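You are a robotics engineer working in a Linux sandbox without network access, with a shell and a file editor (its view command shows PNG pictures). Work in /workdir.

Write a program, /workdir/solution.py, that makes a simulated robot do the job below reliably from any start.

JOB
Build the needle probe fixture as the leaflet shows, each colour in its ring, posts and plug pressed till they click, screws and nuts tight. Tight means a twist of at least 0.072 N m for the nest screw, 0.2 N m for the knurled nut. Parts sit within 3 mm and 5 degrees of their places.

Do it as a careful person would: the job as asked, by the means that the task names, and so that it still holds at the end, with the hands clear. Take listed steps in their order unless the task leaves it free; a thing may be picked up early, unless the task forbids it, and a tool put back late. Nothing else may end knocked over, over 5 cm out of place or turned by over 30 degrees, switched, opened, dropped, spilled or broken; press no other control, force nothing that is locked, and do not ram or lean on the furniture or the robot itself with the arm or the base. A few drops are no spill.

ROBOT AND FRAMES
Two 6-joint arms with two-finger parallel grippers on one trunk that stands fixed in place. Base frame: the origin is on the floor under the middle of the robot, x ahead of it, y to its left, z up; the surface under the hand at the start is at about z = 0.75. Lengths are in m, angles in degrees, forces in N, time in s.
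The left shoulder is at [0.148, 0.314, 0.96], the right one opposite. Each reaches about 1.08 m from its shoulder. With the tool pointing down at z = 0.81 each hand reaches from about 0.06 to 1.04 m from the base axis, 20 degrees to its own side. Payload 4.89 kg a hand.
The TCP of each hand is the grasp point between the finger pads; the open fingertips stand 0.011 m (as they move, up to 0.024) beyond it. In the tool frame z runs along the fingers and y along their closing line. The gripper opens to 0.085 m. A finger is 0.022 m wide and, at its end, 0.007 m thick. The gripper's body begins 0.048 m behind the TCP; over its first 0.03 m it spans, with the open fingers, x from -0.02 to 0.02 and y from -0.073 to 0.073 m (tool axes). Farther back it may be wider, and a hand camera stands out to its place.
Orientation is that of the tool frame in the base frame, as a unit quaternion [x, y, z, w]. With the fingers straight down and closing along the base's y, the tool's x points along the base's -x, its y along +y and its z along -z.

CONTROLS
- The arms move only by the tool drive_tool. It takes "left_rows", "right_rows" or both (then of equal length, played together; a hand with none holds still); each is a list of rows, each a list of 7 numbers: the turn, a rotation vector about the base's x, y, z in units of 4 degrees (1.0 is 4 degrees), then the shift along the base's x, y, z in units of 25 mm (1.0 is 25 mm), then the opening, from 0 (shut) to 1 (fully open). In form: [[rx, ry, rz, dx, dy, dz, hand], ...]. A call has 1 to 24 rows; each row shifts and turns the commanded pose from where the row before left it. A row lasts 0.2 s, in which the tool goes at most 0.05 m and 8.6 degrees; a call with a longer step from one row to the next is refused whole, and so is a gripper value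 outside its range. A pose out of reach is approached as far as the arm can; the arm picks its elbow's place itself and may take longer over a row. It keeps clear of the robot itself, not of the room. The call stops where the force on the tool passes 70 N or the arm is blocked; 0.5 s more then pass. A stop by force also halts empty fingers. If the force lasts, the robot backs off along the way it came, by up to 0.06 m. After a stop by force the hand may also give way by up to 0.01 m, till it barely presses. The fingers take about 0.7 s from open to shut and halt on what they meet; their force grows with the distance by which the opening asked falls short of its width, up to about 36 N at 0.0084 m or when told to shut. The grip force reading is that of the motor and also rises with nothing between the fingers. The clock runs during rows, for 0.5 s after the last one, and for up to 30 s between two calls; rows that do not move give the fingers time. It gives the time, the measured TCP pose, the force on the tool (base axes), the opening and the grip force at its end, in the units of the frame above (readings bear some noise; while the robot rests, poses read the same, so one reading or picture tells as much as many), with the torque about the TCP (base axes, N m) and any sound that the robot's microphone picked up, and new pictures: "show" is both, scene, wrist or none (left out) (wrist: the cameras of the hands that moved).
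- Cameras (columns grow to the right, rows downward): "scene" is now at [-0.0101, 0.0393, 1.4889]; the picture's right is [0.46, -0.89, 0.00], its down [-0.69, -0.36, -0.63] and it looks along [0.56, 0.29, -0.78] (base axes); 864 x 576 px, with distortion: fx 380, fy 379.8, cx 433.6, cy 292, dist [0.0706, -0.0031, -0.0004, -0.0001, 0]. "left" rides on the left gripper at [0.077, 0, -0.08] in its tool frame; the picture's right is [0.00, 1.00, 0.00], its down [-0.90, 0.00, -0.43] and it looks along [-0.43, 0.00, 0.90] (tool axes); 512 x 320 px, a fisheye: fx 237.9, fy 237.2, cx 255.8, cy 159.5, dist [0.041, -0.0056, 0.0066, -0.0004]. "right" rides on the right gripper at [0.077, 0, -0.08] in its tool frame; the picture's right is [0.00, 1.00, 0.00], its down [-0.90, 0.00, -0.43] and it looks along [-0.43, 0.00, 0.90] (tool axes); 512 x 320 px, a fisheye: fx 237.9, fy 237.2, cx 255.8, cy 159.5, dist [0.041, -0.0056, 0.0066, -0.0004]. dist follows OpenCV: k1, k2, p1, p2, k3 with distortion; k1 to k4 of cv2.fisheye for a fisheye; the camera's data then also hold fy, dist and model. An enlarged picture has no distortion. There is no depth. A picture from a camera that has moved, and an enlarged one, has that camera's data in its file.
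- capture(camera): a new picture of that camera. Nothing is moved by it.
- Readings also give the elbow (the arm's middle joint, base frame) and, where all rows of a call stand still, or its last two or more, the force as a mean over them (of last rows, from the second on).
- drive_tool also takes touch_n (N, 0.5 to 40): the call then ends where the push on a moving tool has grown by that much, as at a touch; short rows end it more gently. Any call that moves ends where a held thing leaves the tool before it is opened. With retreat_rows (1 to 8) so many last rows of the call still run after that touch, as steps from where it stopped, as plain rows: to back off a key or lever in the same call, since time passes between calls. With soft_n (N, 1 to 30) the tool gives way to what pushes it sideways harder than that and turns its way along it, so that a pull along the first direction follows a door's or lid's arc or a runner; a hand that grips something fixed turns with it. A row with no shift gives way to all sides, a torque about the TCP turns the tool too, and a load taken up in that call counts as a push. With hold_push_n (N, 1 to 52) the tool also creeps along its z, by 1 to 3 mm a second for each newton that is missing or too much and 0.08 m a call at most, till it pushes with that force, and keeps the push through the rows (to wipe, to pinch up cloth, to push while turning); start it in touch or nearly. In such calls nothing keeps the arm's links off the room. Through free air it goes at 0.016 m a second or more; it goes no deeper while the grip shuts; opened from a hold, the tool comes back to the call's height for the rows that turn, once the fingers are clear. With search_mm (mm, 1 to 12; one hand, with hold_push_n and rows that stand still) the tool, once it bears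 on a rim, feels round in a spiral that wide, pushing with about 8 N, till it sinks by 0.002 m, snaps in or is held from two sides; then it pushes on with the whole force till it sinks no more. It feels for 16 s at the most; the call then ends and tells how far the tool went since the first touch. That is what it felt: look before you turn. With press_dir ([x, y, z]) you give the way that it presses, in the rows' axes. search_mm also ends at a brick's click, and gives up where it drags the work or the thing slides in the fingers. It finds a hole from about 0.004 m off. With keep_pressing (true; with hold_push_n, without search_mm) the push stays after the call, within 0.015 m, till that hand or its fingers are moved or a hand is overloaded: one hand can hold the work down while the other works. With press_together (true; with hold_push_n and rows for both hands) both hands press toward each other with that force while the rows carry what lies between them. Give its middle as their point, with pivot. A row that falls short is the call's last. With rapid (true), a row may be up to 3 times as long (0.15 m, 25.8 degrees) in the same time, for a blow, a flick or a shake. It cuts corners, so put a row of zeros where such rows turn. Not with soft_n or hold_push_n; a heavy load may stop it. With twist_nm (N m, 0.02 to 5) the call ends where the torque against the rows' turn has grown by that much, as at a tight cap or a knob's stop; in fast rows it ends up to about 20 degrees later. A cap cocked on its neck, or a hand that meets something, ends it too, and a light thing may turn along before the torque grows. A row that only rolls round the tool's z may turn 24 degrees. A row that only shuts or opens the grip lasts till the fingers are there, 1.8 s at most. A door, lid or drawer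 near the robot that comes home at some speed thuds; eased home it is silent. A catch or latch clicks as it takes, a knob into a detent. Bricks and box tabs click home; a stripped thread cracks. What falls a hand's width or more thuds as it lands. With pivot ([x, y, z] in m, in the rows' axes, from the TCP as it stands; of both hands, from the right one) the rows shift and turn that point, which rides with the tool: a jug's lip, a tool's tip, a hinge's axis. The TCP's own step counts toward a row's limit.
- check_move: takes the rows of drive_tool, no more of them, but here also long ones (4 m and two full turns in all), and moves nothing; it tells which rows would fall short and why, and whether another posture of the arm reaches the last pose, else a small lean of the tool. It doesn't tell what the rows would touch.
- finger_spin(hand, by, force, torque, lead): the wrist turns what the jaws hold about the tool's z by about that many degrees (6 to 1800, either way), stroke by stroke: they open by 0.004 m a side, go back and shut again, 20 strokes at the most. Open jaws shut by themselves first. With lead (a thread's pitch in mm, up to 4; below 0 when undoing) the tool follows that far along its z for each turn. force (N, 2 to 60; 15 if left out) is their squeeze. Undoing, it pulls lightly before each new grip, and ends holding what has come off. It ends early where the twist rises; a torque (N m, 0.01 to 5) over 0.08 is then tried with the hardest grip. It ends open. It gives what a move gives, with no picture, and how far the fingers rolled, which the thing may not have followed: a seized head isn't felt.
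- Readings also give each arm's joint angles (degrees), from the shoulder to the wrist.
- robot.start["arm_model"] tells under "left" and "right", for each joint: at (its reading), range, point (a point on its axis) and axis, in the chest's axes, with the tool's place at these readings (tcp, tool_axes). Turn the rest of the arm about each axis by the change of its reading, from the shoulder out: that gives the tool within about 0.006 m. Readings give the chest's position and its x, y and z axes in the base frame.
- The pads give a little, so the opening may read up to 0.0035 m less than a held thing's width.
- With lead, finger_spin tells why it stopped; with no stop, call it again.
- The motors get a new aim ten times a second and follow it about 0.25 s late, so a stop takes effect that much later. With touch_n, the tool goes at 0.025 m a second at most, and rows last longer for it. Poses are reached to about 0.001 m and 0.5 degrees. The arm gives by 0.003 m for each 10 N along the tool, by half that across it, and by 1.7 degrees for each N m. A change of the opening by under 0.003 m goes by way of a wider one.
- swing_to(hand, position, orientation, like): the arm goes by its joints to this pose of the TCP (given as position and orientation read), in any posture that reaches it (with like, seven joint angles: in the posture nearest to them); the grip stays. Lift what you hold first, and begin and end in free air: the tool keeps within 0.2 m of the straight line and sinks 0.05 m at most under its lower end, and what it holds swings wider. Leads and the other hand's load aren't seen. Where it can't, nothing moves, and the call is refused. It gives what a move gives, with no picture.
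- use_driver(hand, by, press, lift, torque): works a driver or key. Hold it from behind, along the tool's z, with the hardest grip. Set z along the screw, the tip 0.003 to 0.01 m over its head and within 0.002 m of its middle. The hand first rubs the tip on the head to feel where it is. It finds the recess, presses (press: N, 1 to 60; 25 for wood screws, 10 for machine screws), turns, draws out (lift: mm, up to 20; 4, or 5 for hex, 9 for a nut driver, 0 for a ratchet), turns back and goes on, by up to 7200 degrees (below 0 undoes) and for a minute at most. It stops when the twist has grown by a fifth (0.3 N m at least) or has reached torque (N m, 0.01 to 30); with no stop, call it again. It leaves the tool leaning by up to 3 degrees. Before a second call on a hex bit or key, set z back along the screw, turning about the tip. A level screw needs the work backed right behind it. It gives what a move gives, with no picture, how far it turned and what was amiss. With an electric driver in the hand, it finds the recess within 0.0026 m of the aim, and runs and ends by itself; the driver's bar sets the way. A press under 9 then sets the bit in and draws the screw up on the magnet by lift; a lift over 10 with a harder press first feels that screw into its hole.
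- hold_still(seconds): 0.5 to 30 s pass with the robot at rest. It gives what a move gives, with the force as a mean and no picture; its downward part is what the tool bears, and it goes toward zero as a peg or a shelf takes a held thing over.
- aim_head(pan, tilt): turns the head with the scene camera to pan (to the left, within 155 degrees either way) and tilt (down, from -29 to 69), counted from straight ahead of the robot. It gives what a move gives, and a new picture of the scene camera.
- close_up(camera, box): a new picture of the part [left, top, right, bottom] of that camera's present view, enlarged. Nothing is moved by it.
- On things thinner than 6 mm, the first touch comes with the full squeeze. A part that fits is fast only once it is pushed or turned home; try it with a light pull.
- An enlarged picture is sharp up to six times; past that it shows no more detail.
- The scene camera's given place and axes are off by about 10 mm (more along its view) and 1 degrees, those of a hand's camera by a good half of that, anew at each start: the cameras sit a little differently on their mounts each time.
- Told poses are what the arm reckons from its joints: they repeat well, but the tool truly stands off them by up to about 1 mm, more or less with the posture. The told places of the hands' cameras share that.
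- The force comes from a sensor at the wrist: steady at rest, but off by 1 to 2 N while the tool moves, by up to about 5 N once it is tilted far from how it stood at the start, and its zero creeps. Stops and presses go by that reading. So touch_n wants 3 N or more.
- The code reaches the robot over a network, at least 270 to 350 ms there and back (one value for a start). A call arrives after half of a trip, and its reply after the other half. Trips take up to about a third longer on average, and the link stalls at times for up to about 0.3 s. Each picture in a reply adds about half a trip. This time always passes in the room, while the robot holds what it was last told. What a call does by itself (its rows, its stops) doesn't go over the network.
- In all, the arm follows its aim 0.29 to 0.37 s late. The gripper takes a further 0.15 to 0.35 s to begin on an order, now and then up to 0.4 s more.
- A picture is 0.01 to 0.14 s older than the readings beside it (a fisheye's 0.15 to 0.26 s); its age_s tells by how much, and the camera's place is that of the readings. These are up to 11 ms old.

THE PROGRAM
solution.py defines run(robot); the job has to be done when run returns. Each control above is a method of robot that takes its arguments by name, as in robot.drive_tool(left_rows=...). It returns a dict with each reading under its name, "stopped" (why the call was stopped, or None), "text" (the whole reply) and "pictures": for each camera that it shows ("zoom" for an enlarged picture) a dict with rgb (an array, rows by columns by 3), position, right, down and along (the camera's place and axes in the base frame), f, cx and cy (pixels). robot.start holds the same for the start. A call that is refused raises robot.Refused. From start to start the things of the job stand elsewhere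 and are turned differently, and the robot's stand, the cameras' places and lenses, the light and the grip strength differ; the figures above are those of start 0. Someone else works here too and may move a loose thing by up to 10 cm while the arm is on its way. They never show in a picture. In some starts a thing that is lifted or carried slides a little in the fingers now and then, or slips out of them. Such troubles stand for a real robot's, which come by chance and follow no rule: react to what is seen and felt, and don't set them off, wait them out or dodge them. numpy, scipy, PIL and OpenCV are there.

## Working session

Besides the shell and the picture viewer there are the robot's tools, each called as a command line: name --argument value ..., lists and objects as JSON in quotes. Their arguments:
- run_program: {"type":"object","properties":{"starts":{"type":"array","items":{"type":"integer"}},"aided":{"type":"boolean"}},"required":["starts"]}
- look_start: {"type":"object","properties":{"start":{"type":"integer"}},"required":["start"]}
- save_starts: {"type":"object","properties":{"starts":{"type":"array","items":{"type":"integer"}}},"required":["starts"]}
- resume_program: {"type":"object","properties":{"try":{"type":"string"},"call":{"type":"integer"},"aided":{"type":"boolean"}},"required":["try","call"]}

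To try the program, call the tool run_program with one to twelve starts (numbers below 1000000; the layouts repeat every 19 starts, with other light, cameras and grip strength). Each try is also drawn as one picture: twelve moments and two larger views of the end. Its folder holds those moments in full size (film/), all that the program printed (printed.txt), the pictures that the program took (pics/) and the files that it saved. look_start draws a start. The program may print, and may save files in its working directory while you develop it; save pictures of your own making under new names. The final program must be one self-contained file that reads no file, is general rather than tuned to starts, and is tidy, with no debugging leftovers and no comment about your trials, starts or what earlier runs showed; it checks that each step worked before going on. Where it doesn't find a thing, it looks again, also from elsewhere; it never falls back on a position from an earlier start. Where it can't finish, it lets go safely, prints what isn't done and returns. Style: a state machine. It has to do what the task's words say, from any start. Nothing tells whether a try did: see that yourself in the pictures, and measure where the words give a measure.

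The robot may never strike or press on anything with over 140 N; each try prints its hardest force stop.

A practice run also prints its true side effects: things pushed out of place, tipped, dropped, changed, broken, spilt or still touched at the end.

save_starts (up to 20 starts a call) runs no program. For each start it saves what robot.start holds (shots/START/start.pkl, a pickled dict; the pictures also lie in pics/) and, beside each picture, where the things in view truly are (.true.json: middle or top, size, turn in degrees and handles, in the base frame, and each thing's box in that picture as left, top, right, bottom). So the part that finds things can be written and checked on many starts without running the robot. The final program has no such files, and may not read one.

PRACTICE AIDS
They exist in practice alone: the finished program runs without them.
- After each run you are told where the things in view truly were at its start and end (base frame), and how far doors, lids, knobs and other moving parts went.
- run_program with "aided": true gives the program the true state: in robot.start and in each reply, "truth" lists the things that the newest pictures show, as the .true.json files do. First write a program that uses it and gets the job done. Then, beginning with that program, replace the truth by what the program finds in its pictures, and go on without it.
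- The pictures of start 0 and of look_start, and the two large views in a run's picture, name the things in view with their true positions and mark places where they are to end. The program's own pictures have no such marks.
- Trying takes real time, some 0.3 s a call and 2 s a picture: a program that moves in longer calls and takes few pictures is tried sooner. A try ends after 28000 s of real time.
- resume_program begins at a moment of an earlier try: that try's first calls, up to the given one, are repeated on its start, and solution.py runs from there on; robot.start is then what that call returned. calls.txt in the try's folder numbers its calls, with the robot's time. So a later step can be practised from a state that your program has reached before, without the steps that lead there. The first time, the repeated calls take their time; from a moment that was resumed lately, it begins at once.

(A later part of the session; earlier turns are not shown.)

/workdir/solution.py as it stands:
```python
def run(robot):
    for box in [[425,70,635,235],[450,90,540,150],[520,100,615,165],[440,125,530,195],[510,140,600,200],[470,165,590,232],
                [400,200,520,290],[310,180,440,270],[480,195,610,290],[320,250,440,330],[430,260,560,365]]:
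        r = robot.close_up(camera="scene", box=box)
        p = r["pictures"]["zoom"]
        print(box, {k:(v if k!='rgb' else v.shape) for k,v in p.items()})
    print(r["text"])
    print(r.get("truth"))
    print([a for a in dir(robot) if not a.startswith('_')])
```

View /tmp/a.png

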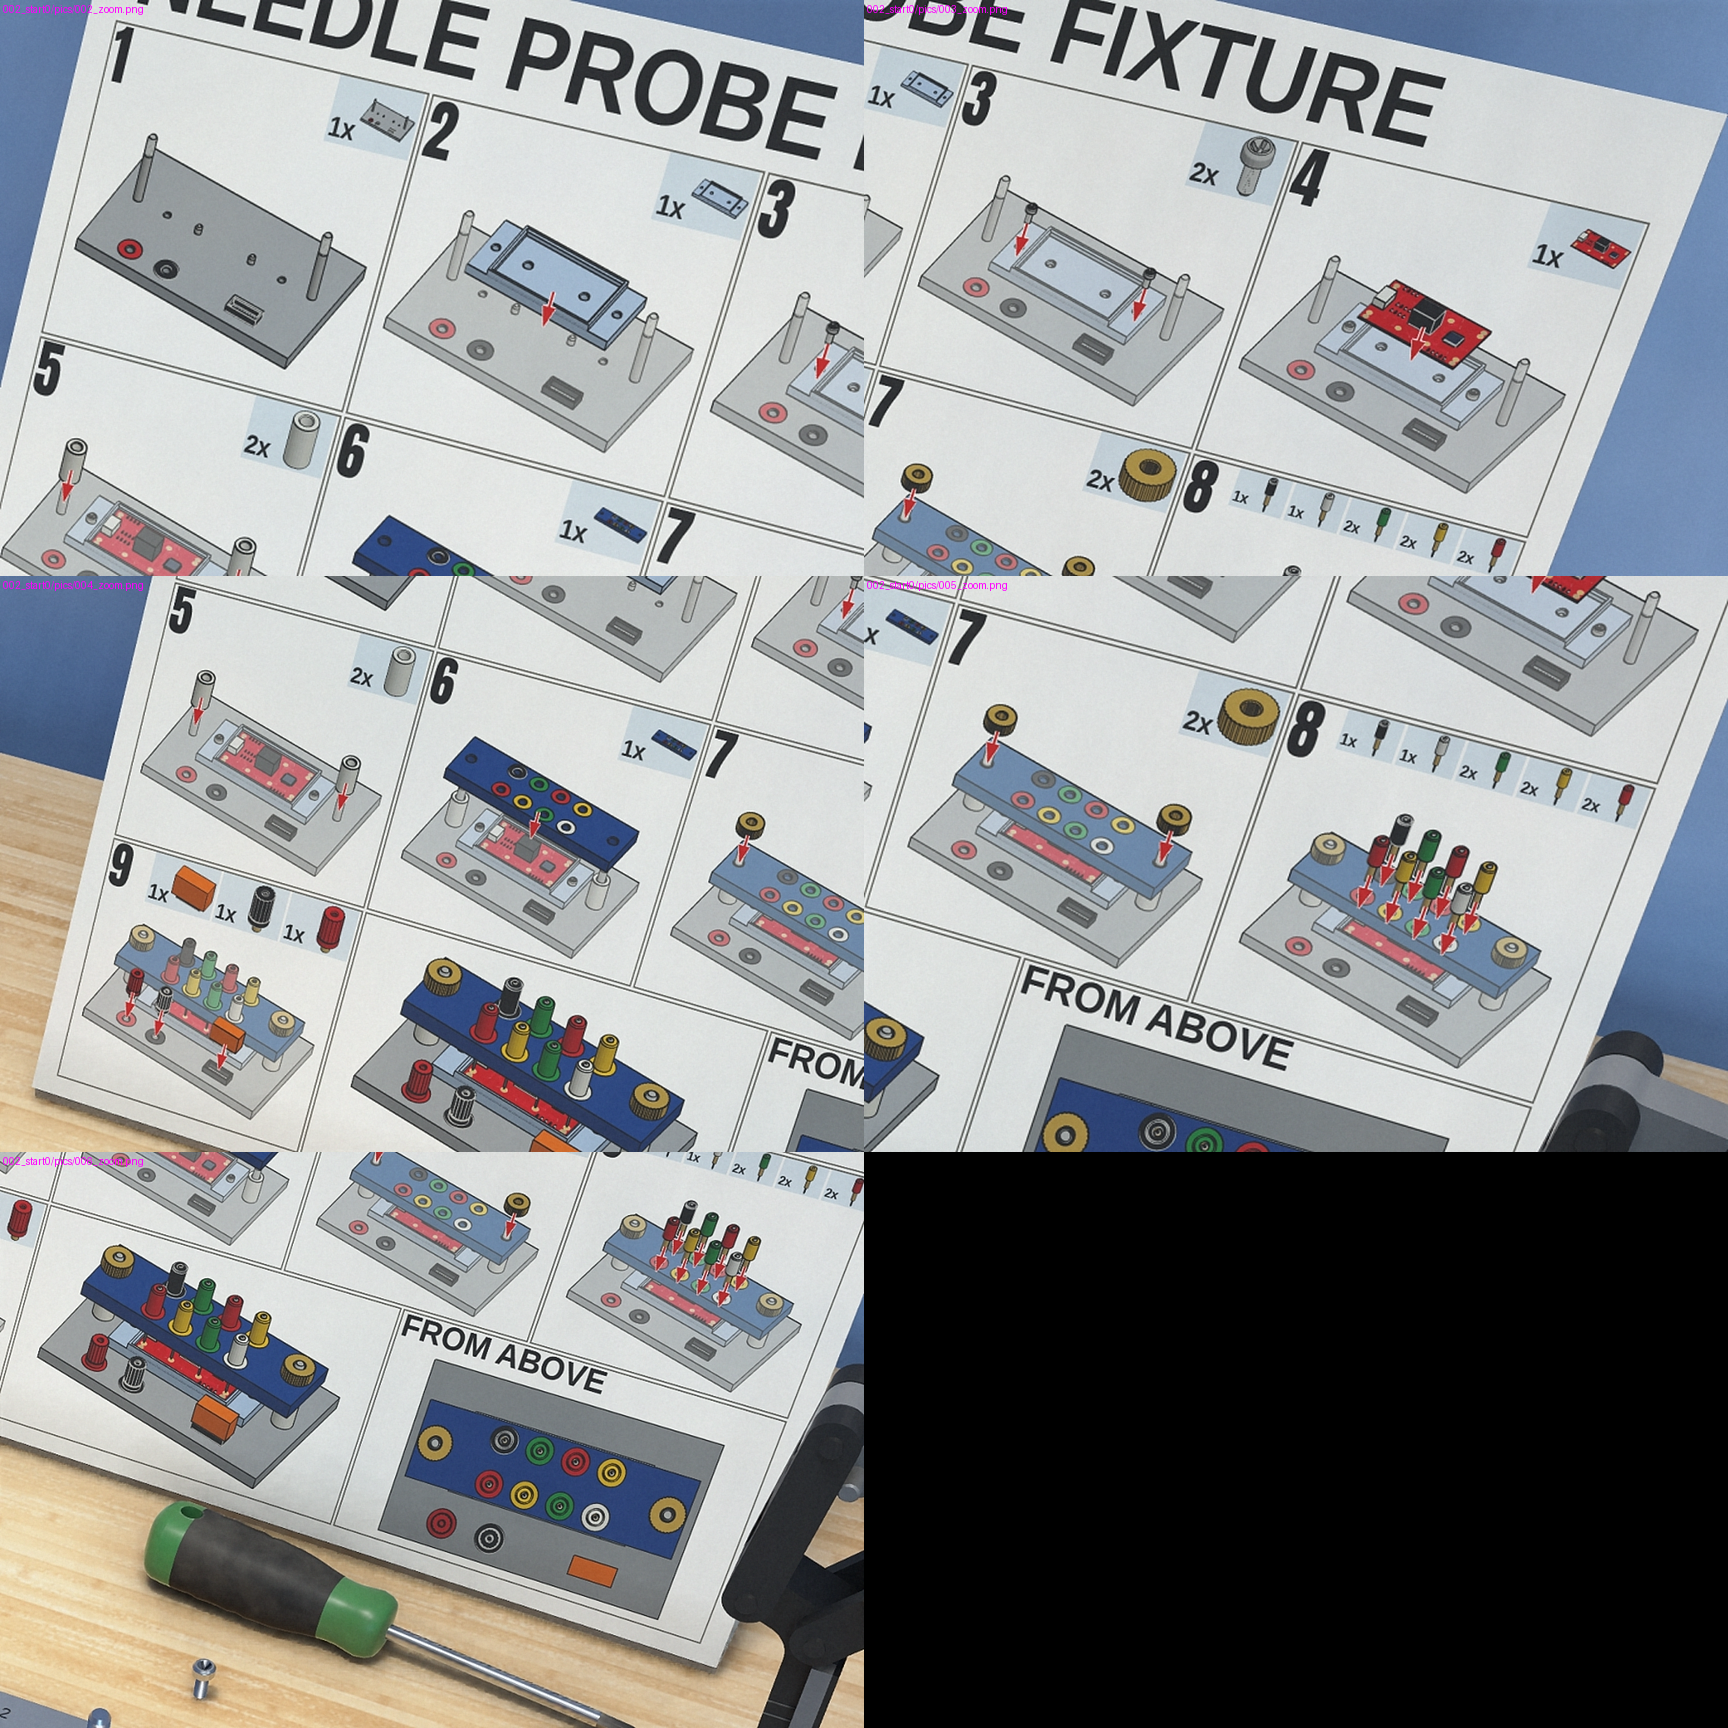

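View /tmp/b.png

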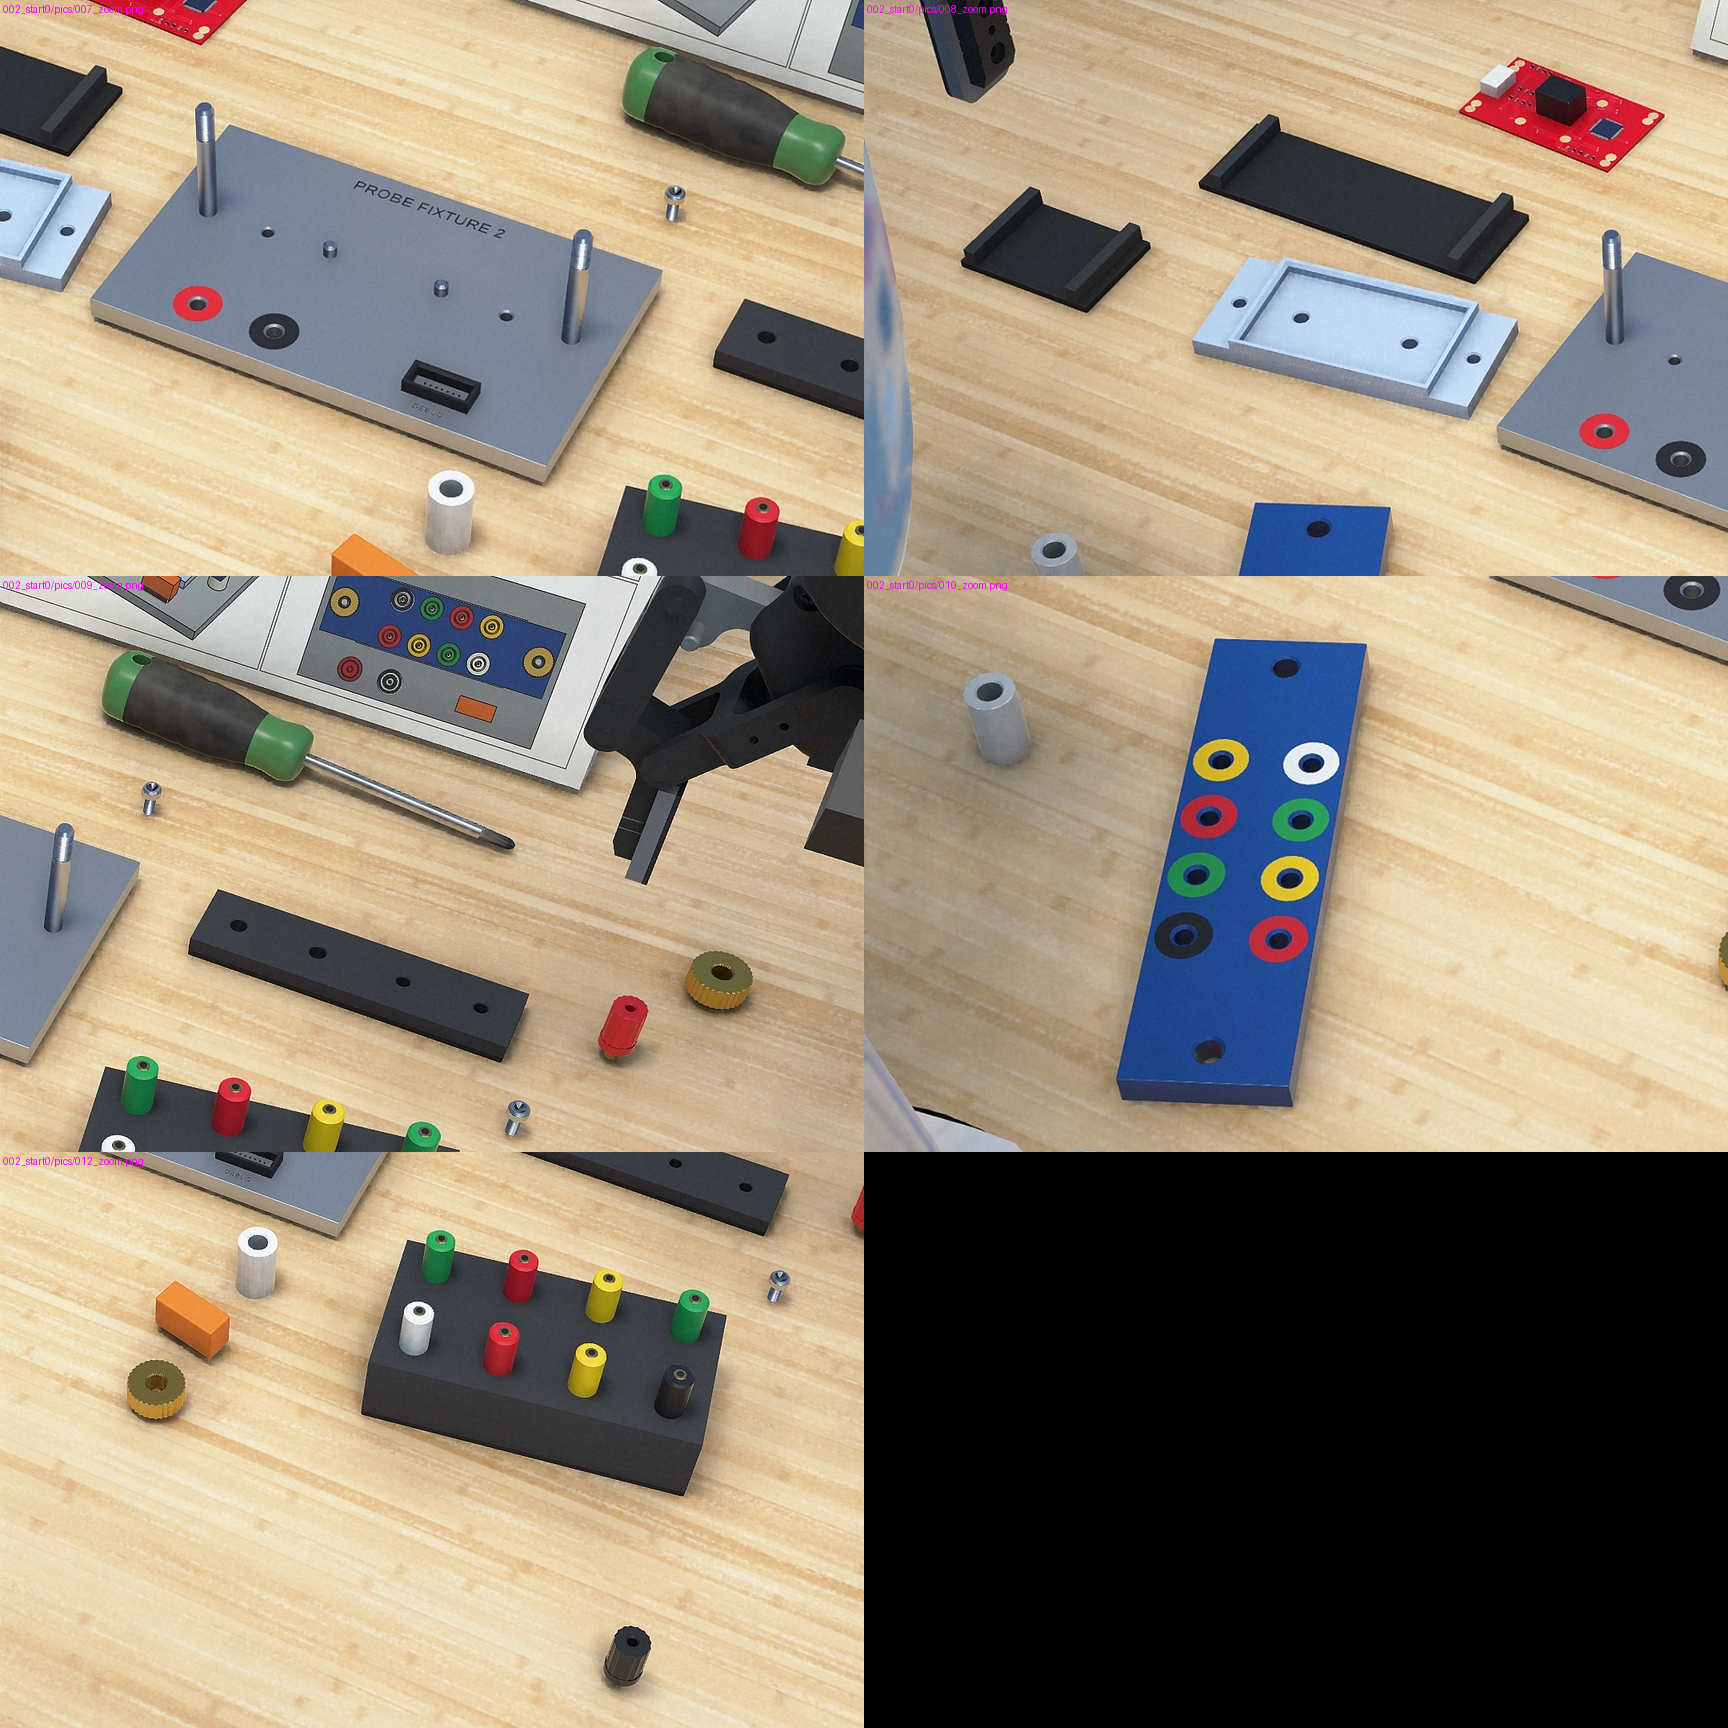

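```bash
cd /workdir; cat > dev/truth.py <<'EOF'
import json,glob,pickle
import numpy as np
def things(s):
    out={}
    for c in ('scene','left','right'):
        for t in json.load(open(f'/workdir/shots/{s}/pics/000_{c}.true.json'))['things']:
            out[(t['name'],tuple(t['centre']))]=t
    return list(out.values())
if __name__=='__main__':
    sizes={}
    for s in range(19):
        d=pickle.load(open(f'/workdir/shots/{s}/start.pkl','rb'))
        T=things(s)
        print(s,'L',d['left_position'],'R',d['right_position'],'head',d['head pan, tilt'])
        line=[]
        for t in T:
            sizes.setdefault(t['name'],set()).add(tuple(t['size']))
            if 'needle' in t['name'] and not t['name'].startswith('white'): continue
            line.append(f"{t['name'].split()[-1] if 'post' not in t['name'] else t['name'].split()[0]}({t['centre'][0]:.2f},{t['centre'][1]:.2f},z{t['foot_top_z'][0]:.3f}"+(f",{t['yaw']:.0f}" if t['size'][0]!=t['size'][1] or 'needle' in t['name'] else '')+(f",TILT{t['tilt']}" if t['tilt'] else '')+")")
        print('   ',' '.join(line).replace(',z0.750',''))
    print(sizes)
EOF
python3 dev/truth.py
```

```text
0 L [0.4298, 0.5516, 1.0494] R [0.5599, 0.0002, 1.0085] head [27.3, 51.1]
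    nest(0.64,0.54,-82) board(0.82,0.54,-95) bridge(0.45,0.46,24) probe(0.54,0.18,z0.756,-81) sleeve(0.57,0.27) sleeve(0.46,0.56) nut(0.49,0.28) nut(0.78,0.00) red(0.73,0.03)
1 L [0.4137, 0.4423, 1.0514] R [0.567, -0.5171, 0.9914] head [17.0, 45.7]
    nest(0.60,0.41,-34) board(0.61,0.63,90) bridge(0.72,0.59,-85,TILT4) probe(0.72,0.21,z0.756,-107) sleeve(0.66,0.51) sleeve(0.87,0.50) screw(0.62,0.07) screw(0.86,0.20) nut(0.71,0.00)
2 L [0.6469, 0.4739, 1.0103] R [0.606, -0.0332, 1.0057] head [13.5, 45.8]
    nest(0.56,0.44,-119) board(0.66,0.81,131) bridge(0.87,0.68,38,TILT7) probe(0.73,0.15,z0.756,-92) sleeve(0.64,0.21) sleeve(0.64,0.27) screw(0.65,0.01) screw(0.68,0.32) nut(0.96,0.03)
3 L [0.3617, 0.4772, 1.0605] R [0.4692, 0.0691, 1.0945] head [25.6, 47.9]
    nest(0.62,0.56,-90) board(0.53,0.57,-5) bridge(0.74,0.55,z0.754,-43,TILT11) probe(0.61,0.19,z0.756,-95) sleeve(0.82,0.28) sleeve(0.49,0.43) nut(0.56,0.01) nut(0.55,0.32) red(0.57,0.40)
4 L [0.5207, 0.5783, 1.0572] R [0.5602, 0.0079, 1.0198] head [20.4, 46.6]
    nest(0.56,0.61,157) board(0.65,0.45,-98) bridge(0.85,0.76,-73) probe(0.68,0.14,z0.756,-80) sleeve(0.88,0.63) sleeve(0.88,0.42) screw(0.64,0.35) nut(0.58,0.25) nut(0.56,-0.06)
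5 L [0.5575, 0.5648, 1.097] R [0.6086, -0.0199, 1.0122] head [20.2, 46.7]
    nest(0.64,0.62,-156) board(0.63,0.50,-162) bridge(0.76,0.64,z0.753,-13,TILT3) probe(0.71,0.22,z0.756,-90) sleeve(0.87,0.52) sleeve(0.57,0.40) nut(0.76,0.03) nut(0.57,0.14) red(0.80,0.06)
6 L [0.4213, 0.4316, 1.0491] R [0.5604, -0.024, 1.073] head [29.7, 47.6]
    nest(0.52,0.64,99) board(0.80,0.64,-162,TILT9) bridge(0.51,0.61,z0.763,-66) probe(0.67,0.23,z0.756,-109) sleeve(0.62,0.51) sleeve(0.67,0.55) screw(0.58,0.15) nut(0.54,0.11) nut(0.89,0.06)
7 L [0.4599, 0.5506, 0.9916] R [0.56, -0.0109, 1.0786] head [17.5, 47.0]
    nest(0.55,0.41,-155) board(0.85,0.54,-106) bridge(0.80,0.69,28,TILT6) probe(0.66,0.17,z0.756,-109) sleeve(0.64,0.58) sleeve(0.56,0.57) nut(0.50,0.16) nut(0.57,0.27) red(0.88,0.37)
8 L [0.5809, 0.4193, 1.0689] R [0.5549, -0.0777, 1.0834] head [16.3, 46.9]
    nest(0.51,0.47,157) board(0.67,0.74,-40) bridge(0.53,0.47,z0.763,-26) probe(0.71,0.16,z0.756,-88) sleeve(0.66,0.30) sleeve(0.88,0.36) nut(0.60,0.32) nut(0.74,-0.07) red(0.87,0.45)
9 L [0.4228, 0.4893, 1.0666] R [0.5583, 0.0433, 1.0632] head [27.7, 45.6]
    nest(0.58,0.60,36) board(0.53,0.69,153) bridge(0.82,0.58,98,TILT4) probe(0.68,0.20,z0.756,-90) sleeve(0.86,0.44) sleeve(0.59,0.43) nut(0.57,0.12) nut(0.85,0.01) red(0.66,0.00)
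10 L [0.5757, 0.4802, 1.0635] R [0.5571, -0.0545, 1.0075] head [28.8, 42.2]
    nest(0.48,0.41,141) board(0.52,0.52,-148) bridge(0.80,0.66,24,TILT8) probe(0.60,0.20,z0.756,-89) sleeve(0.82,0.32) sleeve(0.78,0.35) screw(0.54,0.26) nut(0.76,-0.01) nut(0.57,0.01)
11 L [0.4327, 0.5199, 1.043] R [0.5602, 0.0181, 1.0008] head [31.4, 49.4]
    nest(0.60,0.55,-67) board(0.53,0.76,157,TILT15) bridge(0.85,0.63,152) probe(0.60,0.18,z0.756,-99) sleeve(0.50,0.51) sleeve(0.80,0.45) nut(0.53,0.04) nut(0.62,-0.01) red(0.56,0.28)
12 L [0.5339, 0.5526, 0.9991] R [0.5947, -0.0552, 1.0426] head [22.5, 47.3]
    nest(0.56,0.55,-68) board(0.55,0.79,146,TILT5) bridge(0.76,0.70,-50) probe(0.60,0.14,z0.756,-81) sleeve(0.78,0.43) sleeve(0.55,0.40) screw(0.72,-0.02) nut(0.57,0.30) nut(0.78,0.02)
13 L [0.4043, 0.5051, 1.0687] R [0.5605, 0.0002, 1.0863] head [23.6, 45.4]
    nest(0.50,0.49,171) board(0.54,0.78,167,TILT9) bridge(0.52,0.48,z0.763,99) probe(0.58,0.15,z0.756,-69) sleeve(0.80,0.57) sleeve(0.59,0.54) nut(0.89,0.00) nut(0.52,0.30) red(0.79,0.35)
14 L [0.5197, 0.5353, 0.9902] R [0.6408, -0.0868, 0.9946] head [20.4, 44.4]
    nest(0.62,0.42,13) board(0.82,0.59,129,TILT3) bridge(0.60,0.42,z0.763,175) probe(0.71,0.19,z0.756,-87) sleeve(0.88,0.41) sleeve(0.92,0.33) screw(0.72,-0.06) screw(0.56,0.24) nut(0.64,-0.01)
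15 L [0.4889, 0.5356, 1.081] R [0.5597, 0.0363, 0.9962] head [20.6, 48.0]
    nest(0.59,0.57,-105) board(0.66,0.80,57) bridge(0.46,0.58,-99) probe(0.63,0.20,z0.756,-91) sleeve(0.48,0.35) sleeve(0.82,0.50) screw(0.79,0.39) screw(0.47,0.08) nut(0.75,-0.05)
16 L [0.5295, 0.5741, 1.0217] R [0.6034, -0.0527, 1.0334] head [24.0, 46.6]
    nest(0.52,0.27,114) board(0.47,0.67,-176,TILT15) bridge(0.51,0.53,6) probe(0.61,0.19,z0.756,-90) sleeve(0.80,0.53) sleeve(0.82,0.41) screw(0.62,-0.03) screw(0.72,-0.01) nut(0.89,0.03)
17 L [0.4009, 0.5404, 1.0507] R [0.4738, 0.0267, 1.099] head [24.1, 45.9]
    nest(0.54,0.46,-7) board(0.59,0.68,8) bridge(0.88,0.64,24,TILT10) probe(0.66,0.19,z0.756,-90) sleeve(0.62,0.35) sleeve(0.71,0.55) screw(0.75,-0.02) nut(0.56,0.13) nut(0.55,0.32)
18 L [0.4547, 0.5467, 1.0599] R [0.5596, 0.0182, 1.0825] head [18.4, 47.6]
    nest(0.46,0.46,-38) board(0.45,0.58,-21) bridge(0.80,0.66,163,TILT17) probe(0.61,0.20,z0.756,-89) sleeve(0.84,0.36) sleeve(0.71,0.79) nut(0.59,-0.03) nut(0.49,0.02) red(0.71,-0.00)
{'board nest': {(0.13, 0.058, 0.013)}, 'target board': {(0.086, 0.05, 0.016)}, 'probe bridge': {(0.196, 0.056, 0.012)}, 'red needle probe': {(0.012, 0.012, 0.054)}, 'yellow needle probe': {(0.012, 0.012, 0.054)}, 'green needle probe': {(0.012, 0.012, 0.054)}, 'white needle probe': {(0.012, 0.012, 0.054)}, 'black needle probe': {(0.012, 0.012, 0.054)}, 'spacer sleeve': {(0.017, 0.017, 0.03)}, 'knurled nut': {(0.024, 0.024, 0.014)}, 'red binding post': {(0.015, 0.015, 0.03)}, 'nest screw': {(0.009, 0.009, 0.016)}}
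```

```bash
cd /workdir; cat > dev/rect0.py <<'EOF'
import pickle, numpy as np, cv2
tiles=[]
for s in range(19):
    p=pickle.load(open(f'/workdir/shots/{s}/start.pkl','rb'))['pictures']['scene']
    xs=np.arange(1.0,0.25,-0.002); ys=np.arange(0.85,-0.15,-0.002)
    X,Y=np.meshgrid(xs,ys,indexing='ij')
    P=np.stack([X,Y,np.full_like(X,0.755)],-1)-p['position']
    x=P@p['right']/(P@p['along']); y=P@p['down']/(P@p['along'])
    r2=x*x+y*y; k=p['dist']; g=1+k[0]*r2+k[1]*r2*r2
    im=cv2.remap(p['rgb'],(x*g*p['f']+p['cx']).astype('f4'),(y*g*p['fy']+p['cy']).astype('f4'),cv2.INTER_CUBIC)
    cv2.putText(im,str(s),(5,25),0,1,(255,0,255),2)
    tiles.append(im)
tiles.append(tiles[0]*0)
W=np.vstack([np.hstack(tiles[i:i+4]) for i in range(0,20,4)])
cv2.imwrite('/tmp/a.png',W[...,::-1])
EOF
python3 dev/rect0.py
```

```text
(no output)
```

View /tmp/a.png

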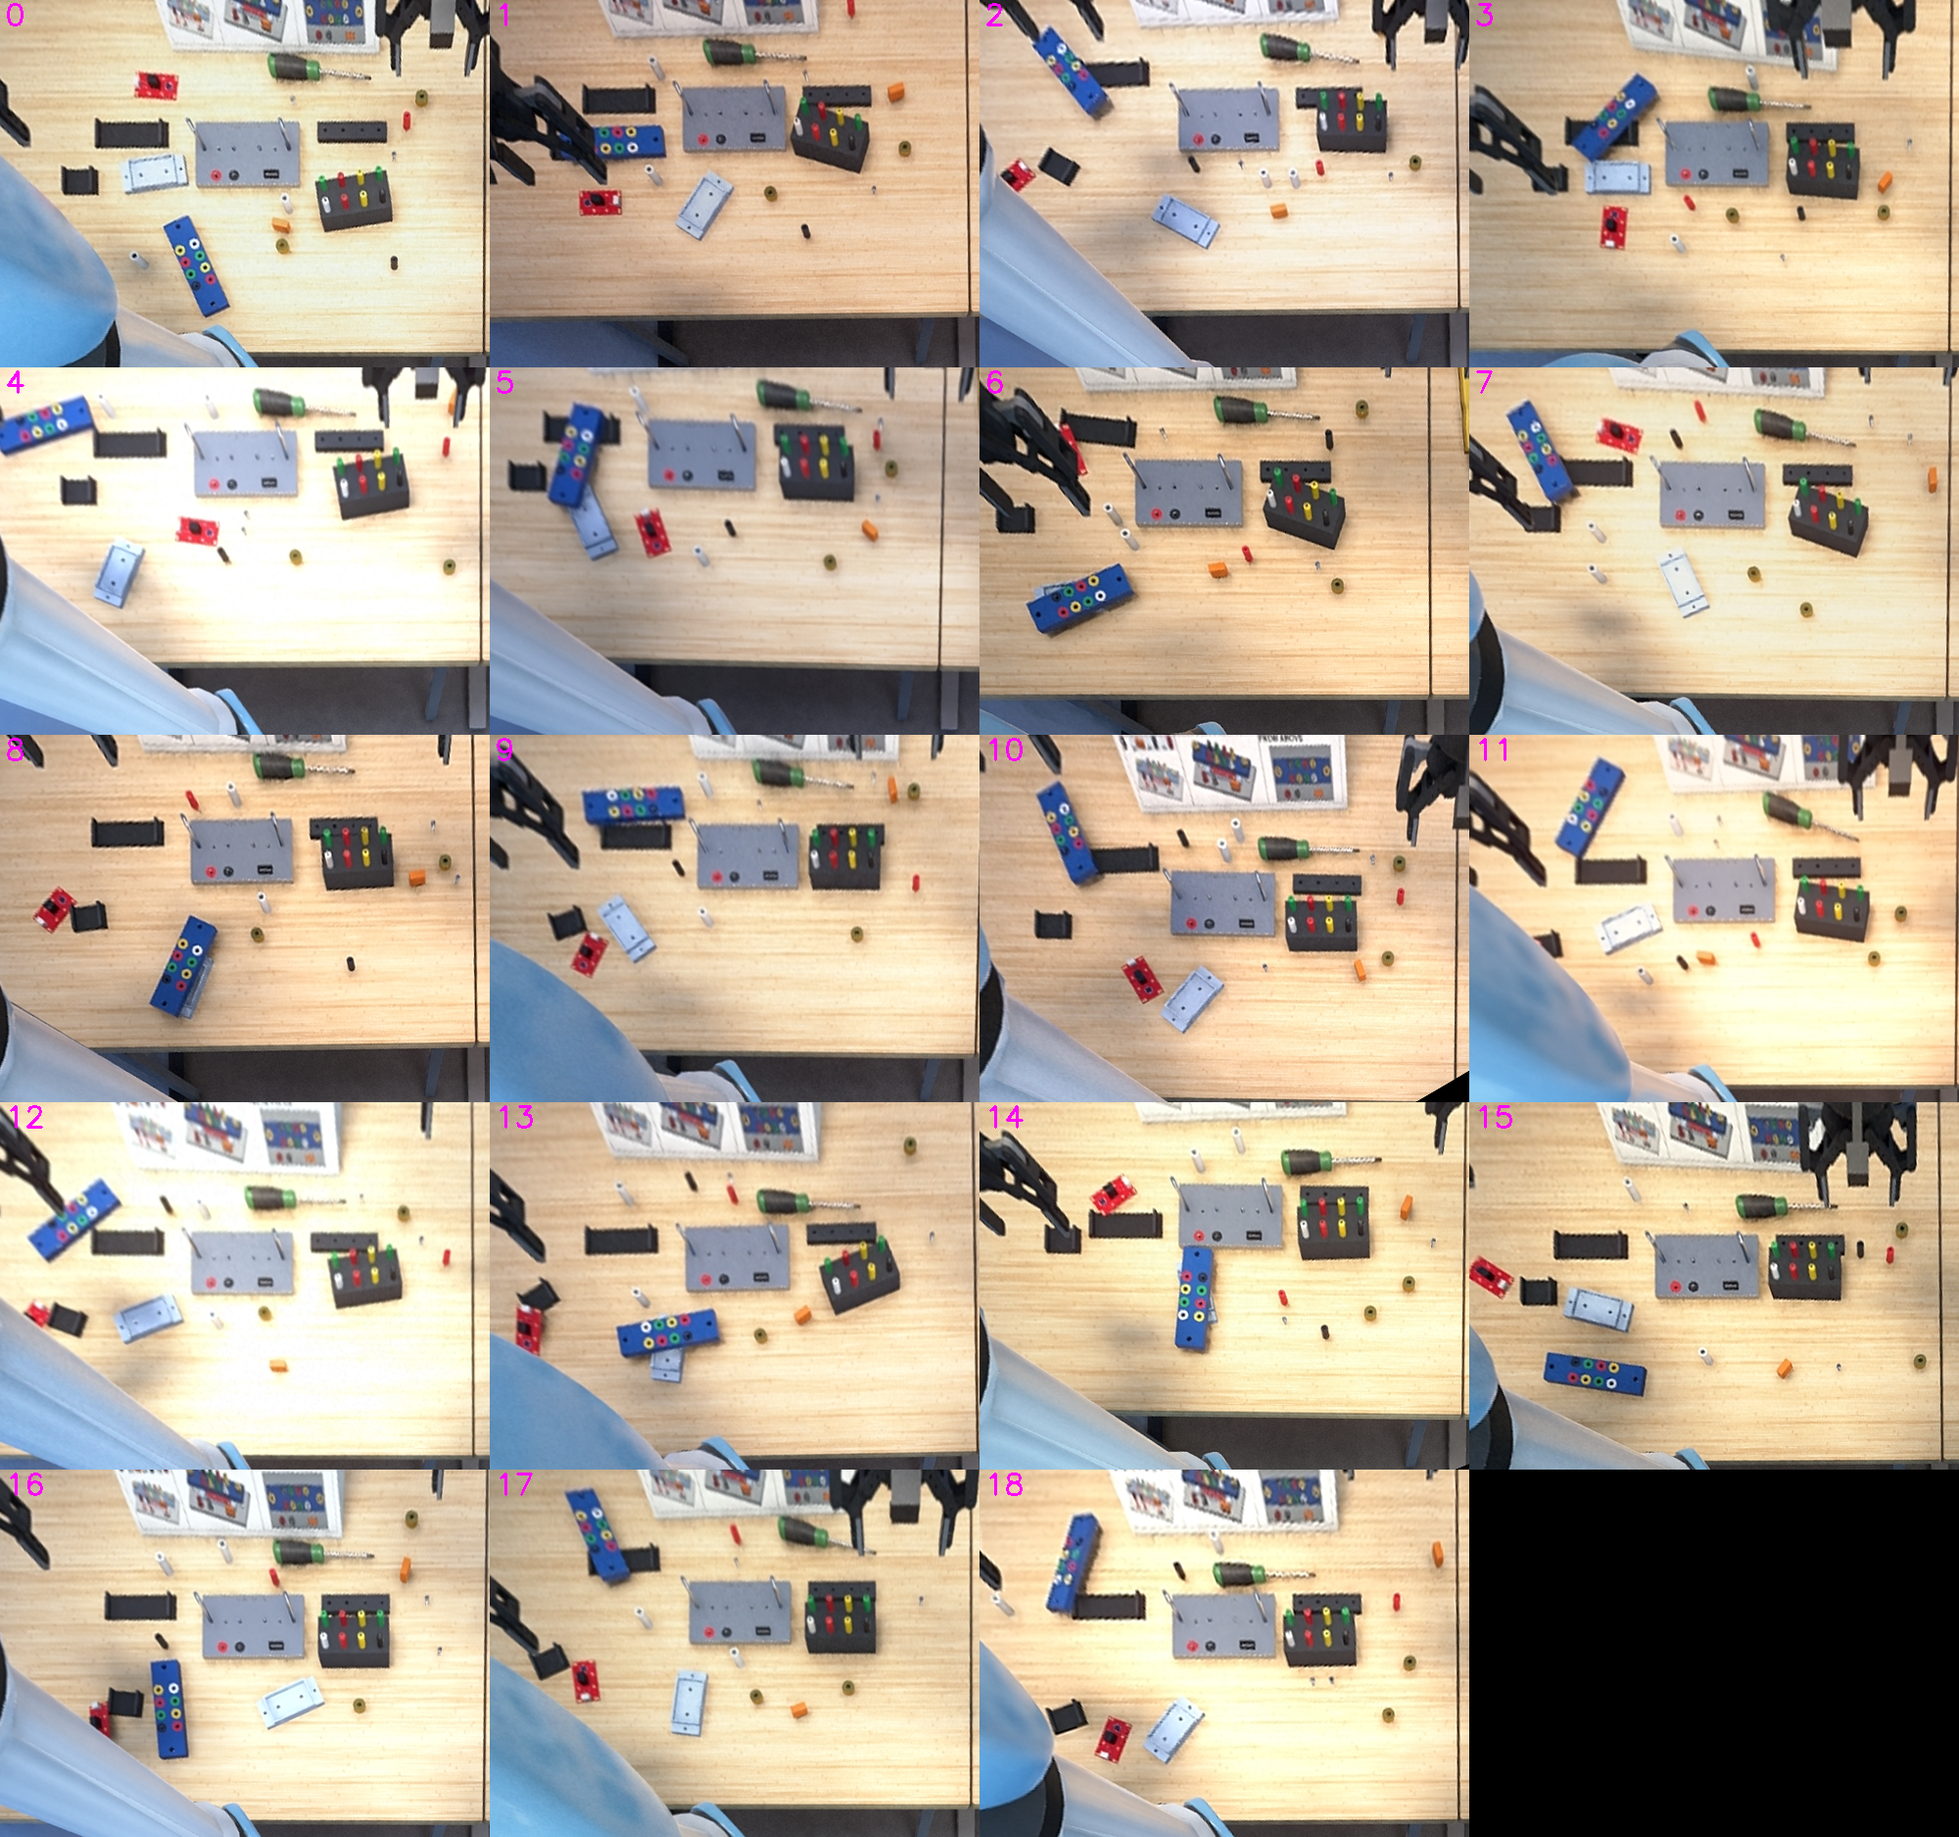

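```bash
cd /workdir; cat > dev/lib0.py <<'EOF'
import numpy as np, cv2, pickle, time
from scipy.spatial.transform import Rotation as Rot
DOWN = np.diag([-1.0, 1.0, -1.0])
def rz(a): return Rot.from_euler('z', a, degrees=True).as_matrix()
def ry(a): return Rot.from_euler('y', a, degrees=True).as_matrix()
def rx(a): return Rot.from_euler('x', a, degrees=True).as_matrix()
LOG=[]
class Arm:
    def __init__(s, robot, side):
        s.robot, s.side = robot, side
        s.read(robot.start); s.open = min(1.0, s.w/0.085)
        if s.gf>5: s.open=0.0
    def read(s, r):
        s.r = r
        s.p = np.array(r[s.side+'_position']); s.R = Rot.from_quat(r[s.side+'_orientation']).as_matrix()
        s.w = r[s.side+'_width']; s.F = np.array(r[s.side+'_contact_force']); s.gf=r[s.side+'_grasp_force']; s.M=np.array(r[s.side+'_moment'])
        return r
    def go(s, p=None, R=None, w=None, step=0.04, n=1, rest=0, **kw):
        p = s.p if p is None else np.array(p, float); R = s.R if R is None else R
        if w is not None: s.open = float(np.clip(w/0.085,0,1))
        rv = np.degrees(Rot.from_matrix(R @ s.R.T).as_rotvec()); d = p - s.p
        n = int(max(n, np.ceil(np.linalg.norm(d)/step), np.ceil(np.linalg.norm(rv)/8.0)))
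        rows = [[*map(float, rv/4/n), *map(float, d/0.025/n), s.open]]*n + [[0,0,0,0,0,0,s.open]]*rest
        while rows:
            r = s.read(s.robot.drive_tool(**{s.side+'_rows': rows[:24]}, **kw)); rows = rows[24:]
            if r['stopped']: break
        s.say('go', p, R)
        return r
    def still(s,n,w=None,**kw):
        if w is not None: s.open = float(np.clip(w/0.085,0,1))
        r=s.read(s.robot.drive_tool(**{s.side+'_rows': [[0,0,0,0,0,0,s.open]]*n}, **kw)); s.say('still'); return r
    def say(s, tag, p=None, R=None):
        r=s.r
        e='' if p is None else f"err {np.round((s.p-p)*1000,1)} {np.degrees(Rot.from_matrix(R@s.R.T).magnitude()):.2f}"
        extra=[l for l in r['text'].split('\n') if not l.startswith(('left_','right_','chest','head','time_s'))]
        print(f"{r['time_s']:.1f} {tag} {np.round(s.p*1000,1)} {e} w{s.w*1000:.1f} g{s.gf} F{s.F} M{s.M}", r['stopped'] or '', extra or '')
    def zoom(s, box, tag=''):
        r = s.robot.close_up(camera=s.side, box=[int(round(b)) for b in box]) if box is not None else s.robot.capture(camera=s.side)
        pic = r['pictures']['zoom' if box is not None else s.side]
        LOG.append(dict(pic, tcp=s.p.copy(), R=s.R.copy(), tag=tag, box=box, truth=r.get('truth'), w=s.w))
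        return pic
    def pix(s, P):
        c = (np.array(P)-s.p)@s.R - [0.077,0,-0.08]
        v = np.array([c[1], c@[-0.902,0,-0.431], c@[-0.431,0,0.902]])
        r = np.hypot(v[0],v[1]); t=np.arctan2(r,v[2]); td=t*(1+0.041*t*t)
        return np.array([256,160])+238*td*v[:2]/max(r,1e-9), np.linalg.norm(v)
    def zoom_at(s,P,half,tag=''):
        u,d=s.pix(P); h=min(159,max(238*half/d,20)); w=h*1.6
        u=np.clip(u,[w,h],[512-w,320-h])
        return s.zoom([u[0]-w,u[1]-h,u[0]+w,u[1]+h],tag)
def dump():
    pickle.dump(LOG,open('log.pkl','wb'))
EOF
cat > dev/t1.py <<'EOF'
def run(robot):
    L,Rr=Arm(robot,'left'),Arm(robot,'right')
    t0=time.time()
    Rr.go([0.45,-0.45,1.08],DOWN)
    B=np.array([0.68,0.35,0.76])
    L.go([0.62,0.35,1.05],DOWN,w=0.085)
    L.zoom(None,'over'); print(L.r['text'])
    for box in ([0,0,256,160],[128,60,384,220],[200,100,300,200],[20,20,492,300]):
        p=L.zoom(box,'over'); print(box,{k:(v if k!='rgb' else v.shape) for k,v in p.items()})
    for yaw,h,tilt in ((0,0.20,0),(80,0.20,0),(160,0.2,0),(-80,0.2,0),(0,0.13,0),(0,0.2,20)):
        R=rz(yaw)@ry(tilt)@DOWN
        cam=B-R@np.array([-0.2,0,0.98])*h*1.3
        L.go(cam-R@[0.077,0,-0.08],R,rest=1)
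        L.zoom_at(B,0.08,'base')
    print(time.time()-t0)
    dump()
EOF
cat dev/lib0.py dev/t1.py > solution.py
```

```text
(no output)
```

run_program --starts '[0]' --aided true

```text
start 0: the program ran to its end; ended at 26 s after 19 calls; force stops 0; side effects: none; picture: runs/003_start0/film.png
truly, at the start (base frame, m): board nest middle [0.638, 0.542, 0.756], turned -82.0 degrees; target board middle [0.82, 0.54, 0.758], turned -95.0 degrees; probe bridge middle [0.45, 0.455, 0.756], turned 24.0 degrees; red needle probe middle [0.587, 0.154, 0.783], turned -81.0 degrees; yellow needle probe middle [0.551, 0.112, 0.783], turned -81.0 degrees; green needle probe middle [0.598, 0.083, 0.783], turned -81.0 degrees; white needle probe middle [0.54, 0.183, 0.783], turned -81.0 degrees; black needle probe middle [0.557, 0.077, 0.783], turned -81.0 degrees; green needle probe middle [0.581, 0.19, 0.783], turned -81.0 degrees; red needle probe middle [0.546, 0.148, 0.783], turned -81.0 degrees; yellow needle probe middle [0.593, 0.119, 0.783], turned -81.0 degrees; spacer sleeve middle [0.569, 0.269, 0.765], turned 104.0 degrees; spacer sleeve middle [0.457, 0.565, 0.765], turned 163.0 degrees; knurled nut middle [0.489, 0.28, 0.757], turned 3.0 degrees; knurled nut middle [0.783, 0.001, 0.757], turned 26.0 degrees; red binding post middle [0.728, 0.03, 0.765], turned 149.0 degrees
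truly, at the end (base frame, m): board nest middle [0.638, 0.542, 0.756], turned -82.0 degrees; target board middle [0.82, 0.54, 0.758], turned -95.0 degrees; probe bridge middle [0.45, 0.455, 0.756], turned 24.0 degrees; red needle probe middle [0.587, 0.154, 0.783], turned -81.0 degrees; yellow needle probe middle [0.551, 0.112, 0.783], turned -81.0 degrees; green needle probe middle [0.598, 0.083, 0.783], turned -81.0 degrees; white needle probe middle [0.54, 0.183, 0.783], turned -81.0 degrees; black needle probe middle [0.557, 0.077, 0.783], turned -81.0 degrees; green needle probe middle [0.581, 0.19, 0.783], turned -81.0 degrees; red needle probe middle [0.546, 0.148, 0.783], turned -81.0 degrees; yellow needle probe middle [0.593, 0.119, 0.783], turned -81.0 degrees; spacer sleeve middle [0.569, 0.269, 0.765], turned 104.0 degrees; spacer sleeve middle [0.457, 0.565, 0.765], turned 163.0 degrees; nest screw middle [0.78, 0.259, 0.758], turned 46.0 degrees; knurled nut middle [0.489, 0.28, 0.757], turned 3.0 degrees; knurled nut middle [0.783, 0.001, 0.757], turned 26.0 degrees
.308e-01]), 'along': array([ 0.4308, -0.0018, -0.9024]), 'f': 238.4, 'cx': 511.1, 'cy': 511.1, 'age_s': 0.209, 'rgb': (512, 512, 3)}
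[128, 60, 384, 220] {'position': array([0.5433, 0.3501, 1.1294]), 'right': array([ 0.0012,  1.    , -0.0013]), 'down': array([ 9.025e-01, -6.000e-04,  4.306e-01]), 'along': array([ 0.4306, -0.0017, -0.9025]), 'f': 409.5, 'cx': 255.2, 'cy': 297.2, 'age_s': 0.203, 'rgb': (512, 512, 3)}
[200, 100, 300, 200] {'position': array([0.5433, 0.3501, 1.1294]), 'right': array([ 0.0012,  1.    , -0.0013]), 'down': array([ 9.025e-01, -6.000e-04,  4.307e-01]), 'along': array([ 0.4307, -0.0017, -0.9025]), 'f': 1176.5, 'cx': 286.1, 'cy': 305.9, 'age_s': 0.195, 'rgb': (512, 512, 3)}
[20, 20, 492, 300] {'position': array([0.5433, 0.3501, 1.1294]), 'right': array([ 0.0012,  1.    , -0.0013]), 'down': array([ 9.025e-01, -6.000e-04,  4.307e-01]), 'along': array([ 0.4307, -0.0018, -0.9025]), 'f': 152.3, 'cx': 255.4, 'cy': 255.1, 'age_s': 0.213, 'rgb': (512, 512, 3)}
10.8 go [705.  350.2 935.3] err [0.  0.2 0.5] 0.00 w85.2 g0.0 F[-0.2 -0.6  0.1] M[ 0.08 -0.03  0.  ]  ["left joints allow a turn about the tool's z of: [170.0, -180.0]"]
14.9 go [684.5 374.7 935.1] err [0.2 0.1 0.3] 0.25 w85.2 g0.1 F[ 0.  -0.7 -0.1] M[ 0.1  -0.01 -0.01]  ["left joints allow a turn about the tool's z of: [240.0, -100.0]"]
18.9 go [656.2 357.8 935.3] err [-0.3 -0.8  0.5] 0.34 w85.2 g0.1 F[ 0.  -0.3 -0.4] M[0.04 0.   0.  ]  ["left joints allow a turn about the tool's z of: [320.0, -20.0]"]
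21.4 go [661.8 353.6 935.2] err [-22.5  28.2   0.4] 98.17 w85.2 g0.0 F[-0.2 -0.2  0.1] M[ 0.02 -0.03 -0.03]  ['left hand out of reach, approached as far as the arm can: row 4 (row 4: joint 6 at its end (1 is at the shoulder); short by 0.004 m and 8.0 degrees)', "left joints allow a turn about the tool's z of: [350.0, 0.0]"]
23.3 go [661.2 354.4 935.1] err [-62.    4.4  89.5] 178.17 w85.2 g0.2 F[-0.6 -0.3  0.1] M[ 0.04 -0.1  -0.02]  ['left hand out of reach, approached as far as the arm can: row 1 (row 1: joint 6 at its end (1 is at the shoulder); short by 0.005 m and 8.0 degrees)', "left joints allow a turn about the tool's z of: [350.0, 0.0]"]
25.2 go [662.2 354.9 935.3] err [-101.1    4.9   19.6] 177.82 w85.2 g0.0 F[-0.3 -0.4 -0.5] M[ 0.05 -0.06 -0.02]  ['left hand out of reach, approached as far as the arm can: row 1 (row 1: joint 6 at its end (1 is at the shoulder); short by 0.004 m and 8.0 degrees)', "left joints allow a turn about the tool's z of: [350.0, 0.0]"]
46.690690994262695
```

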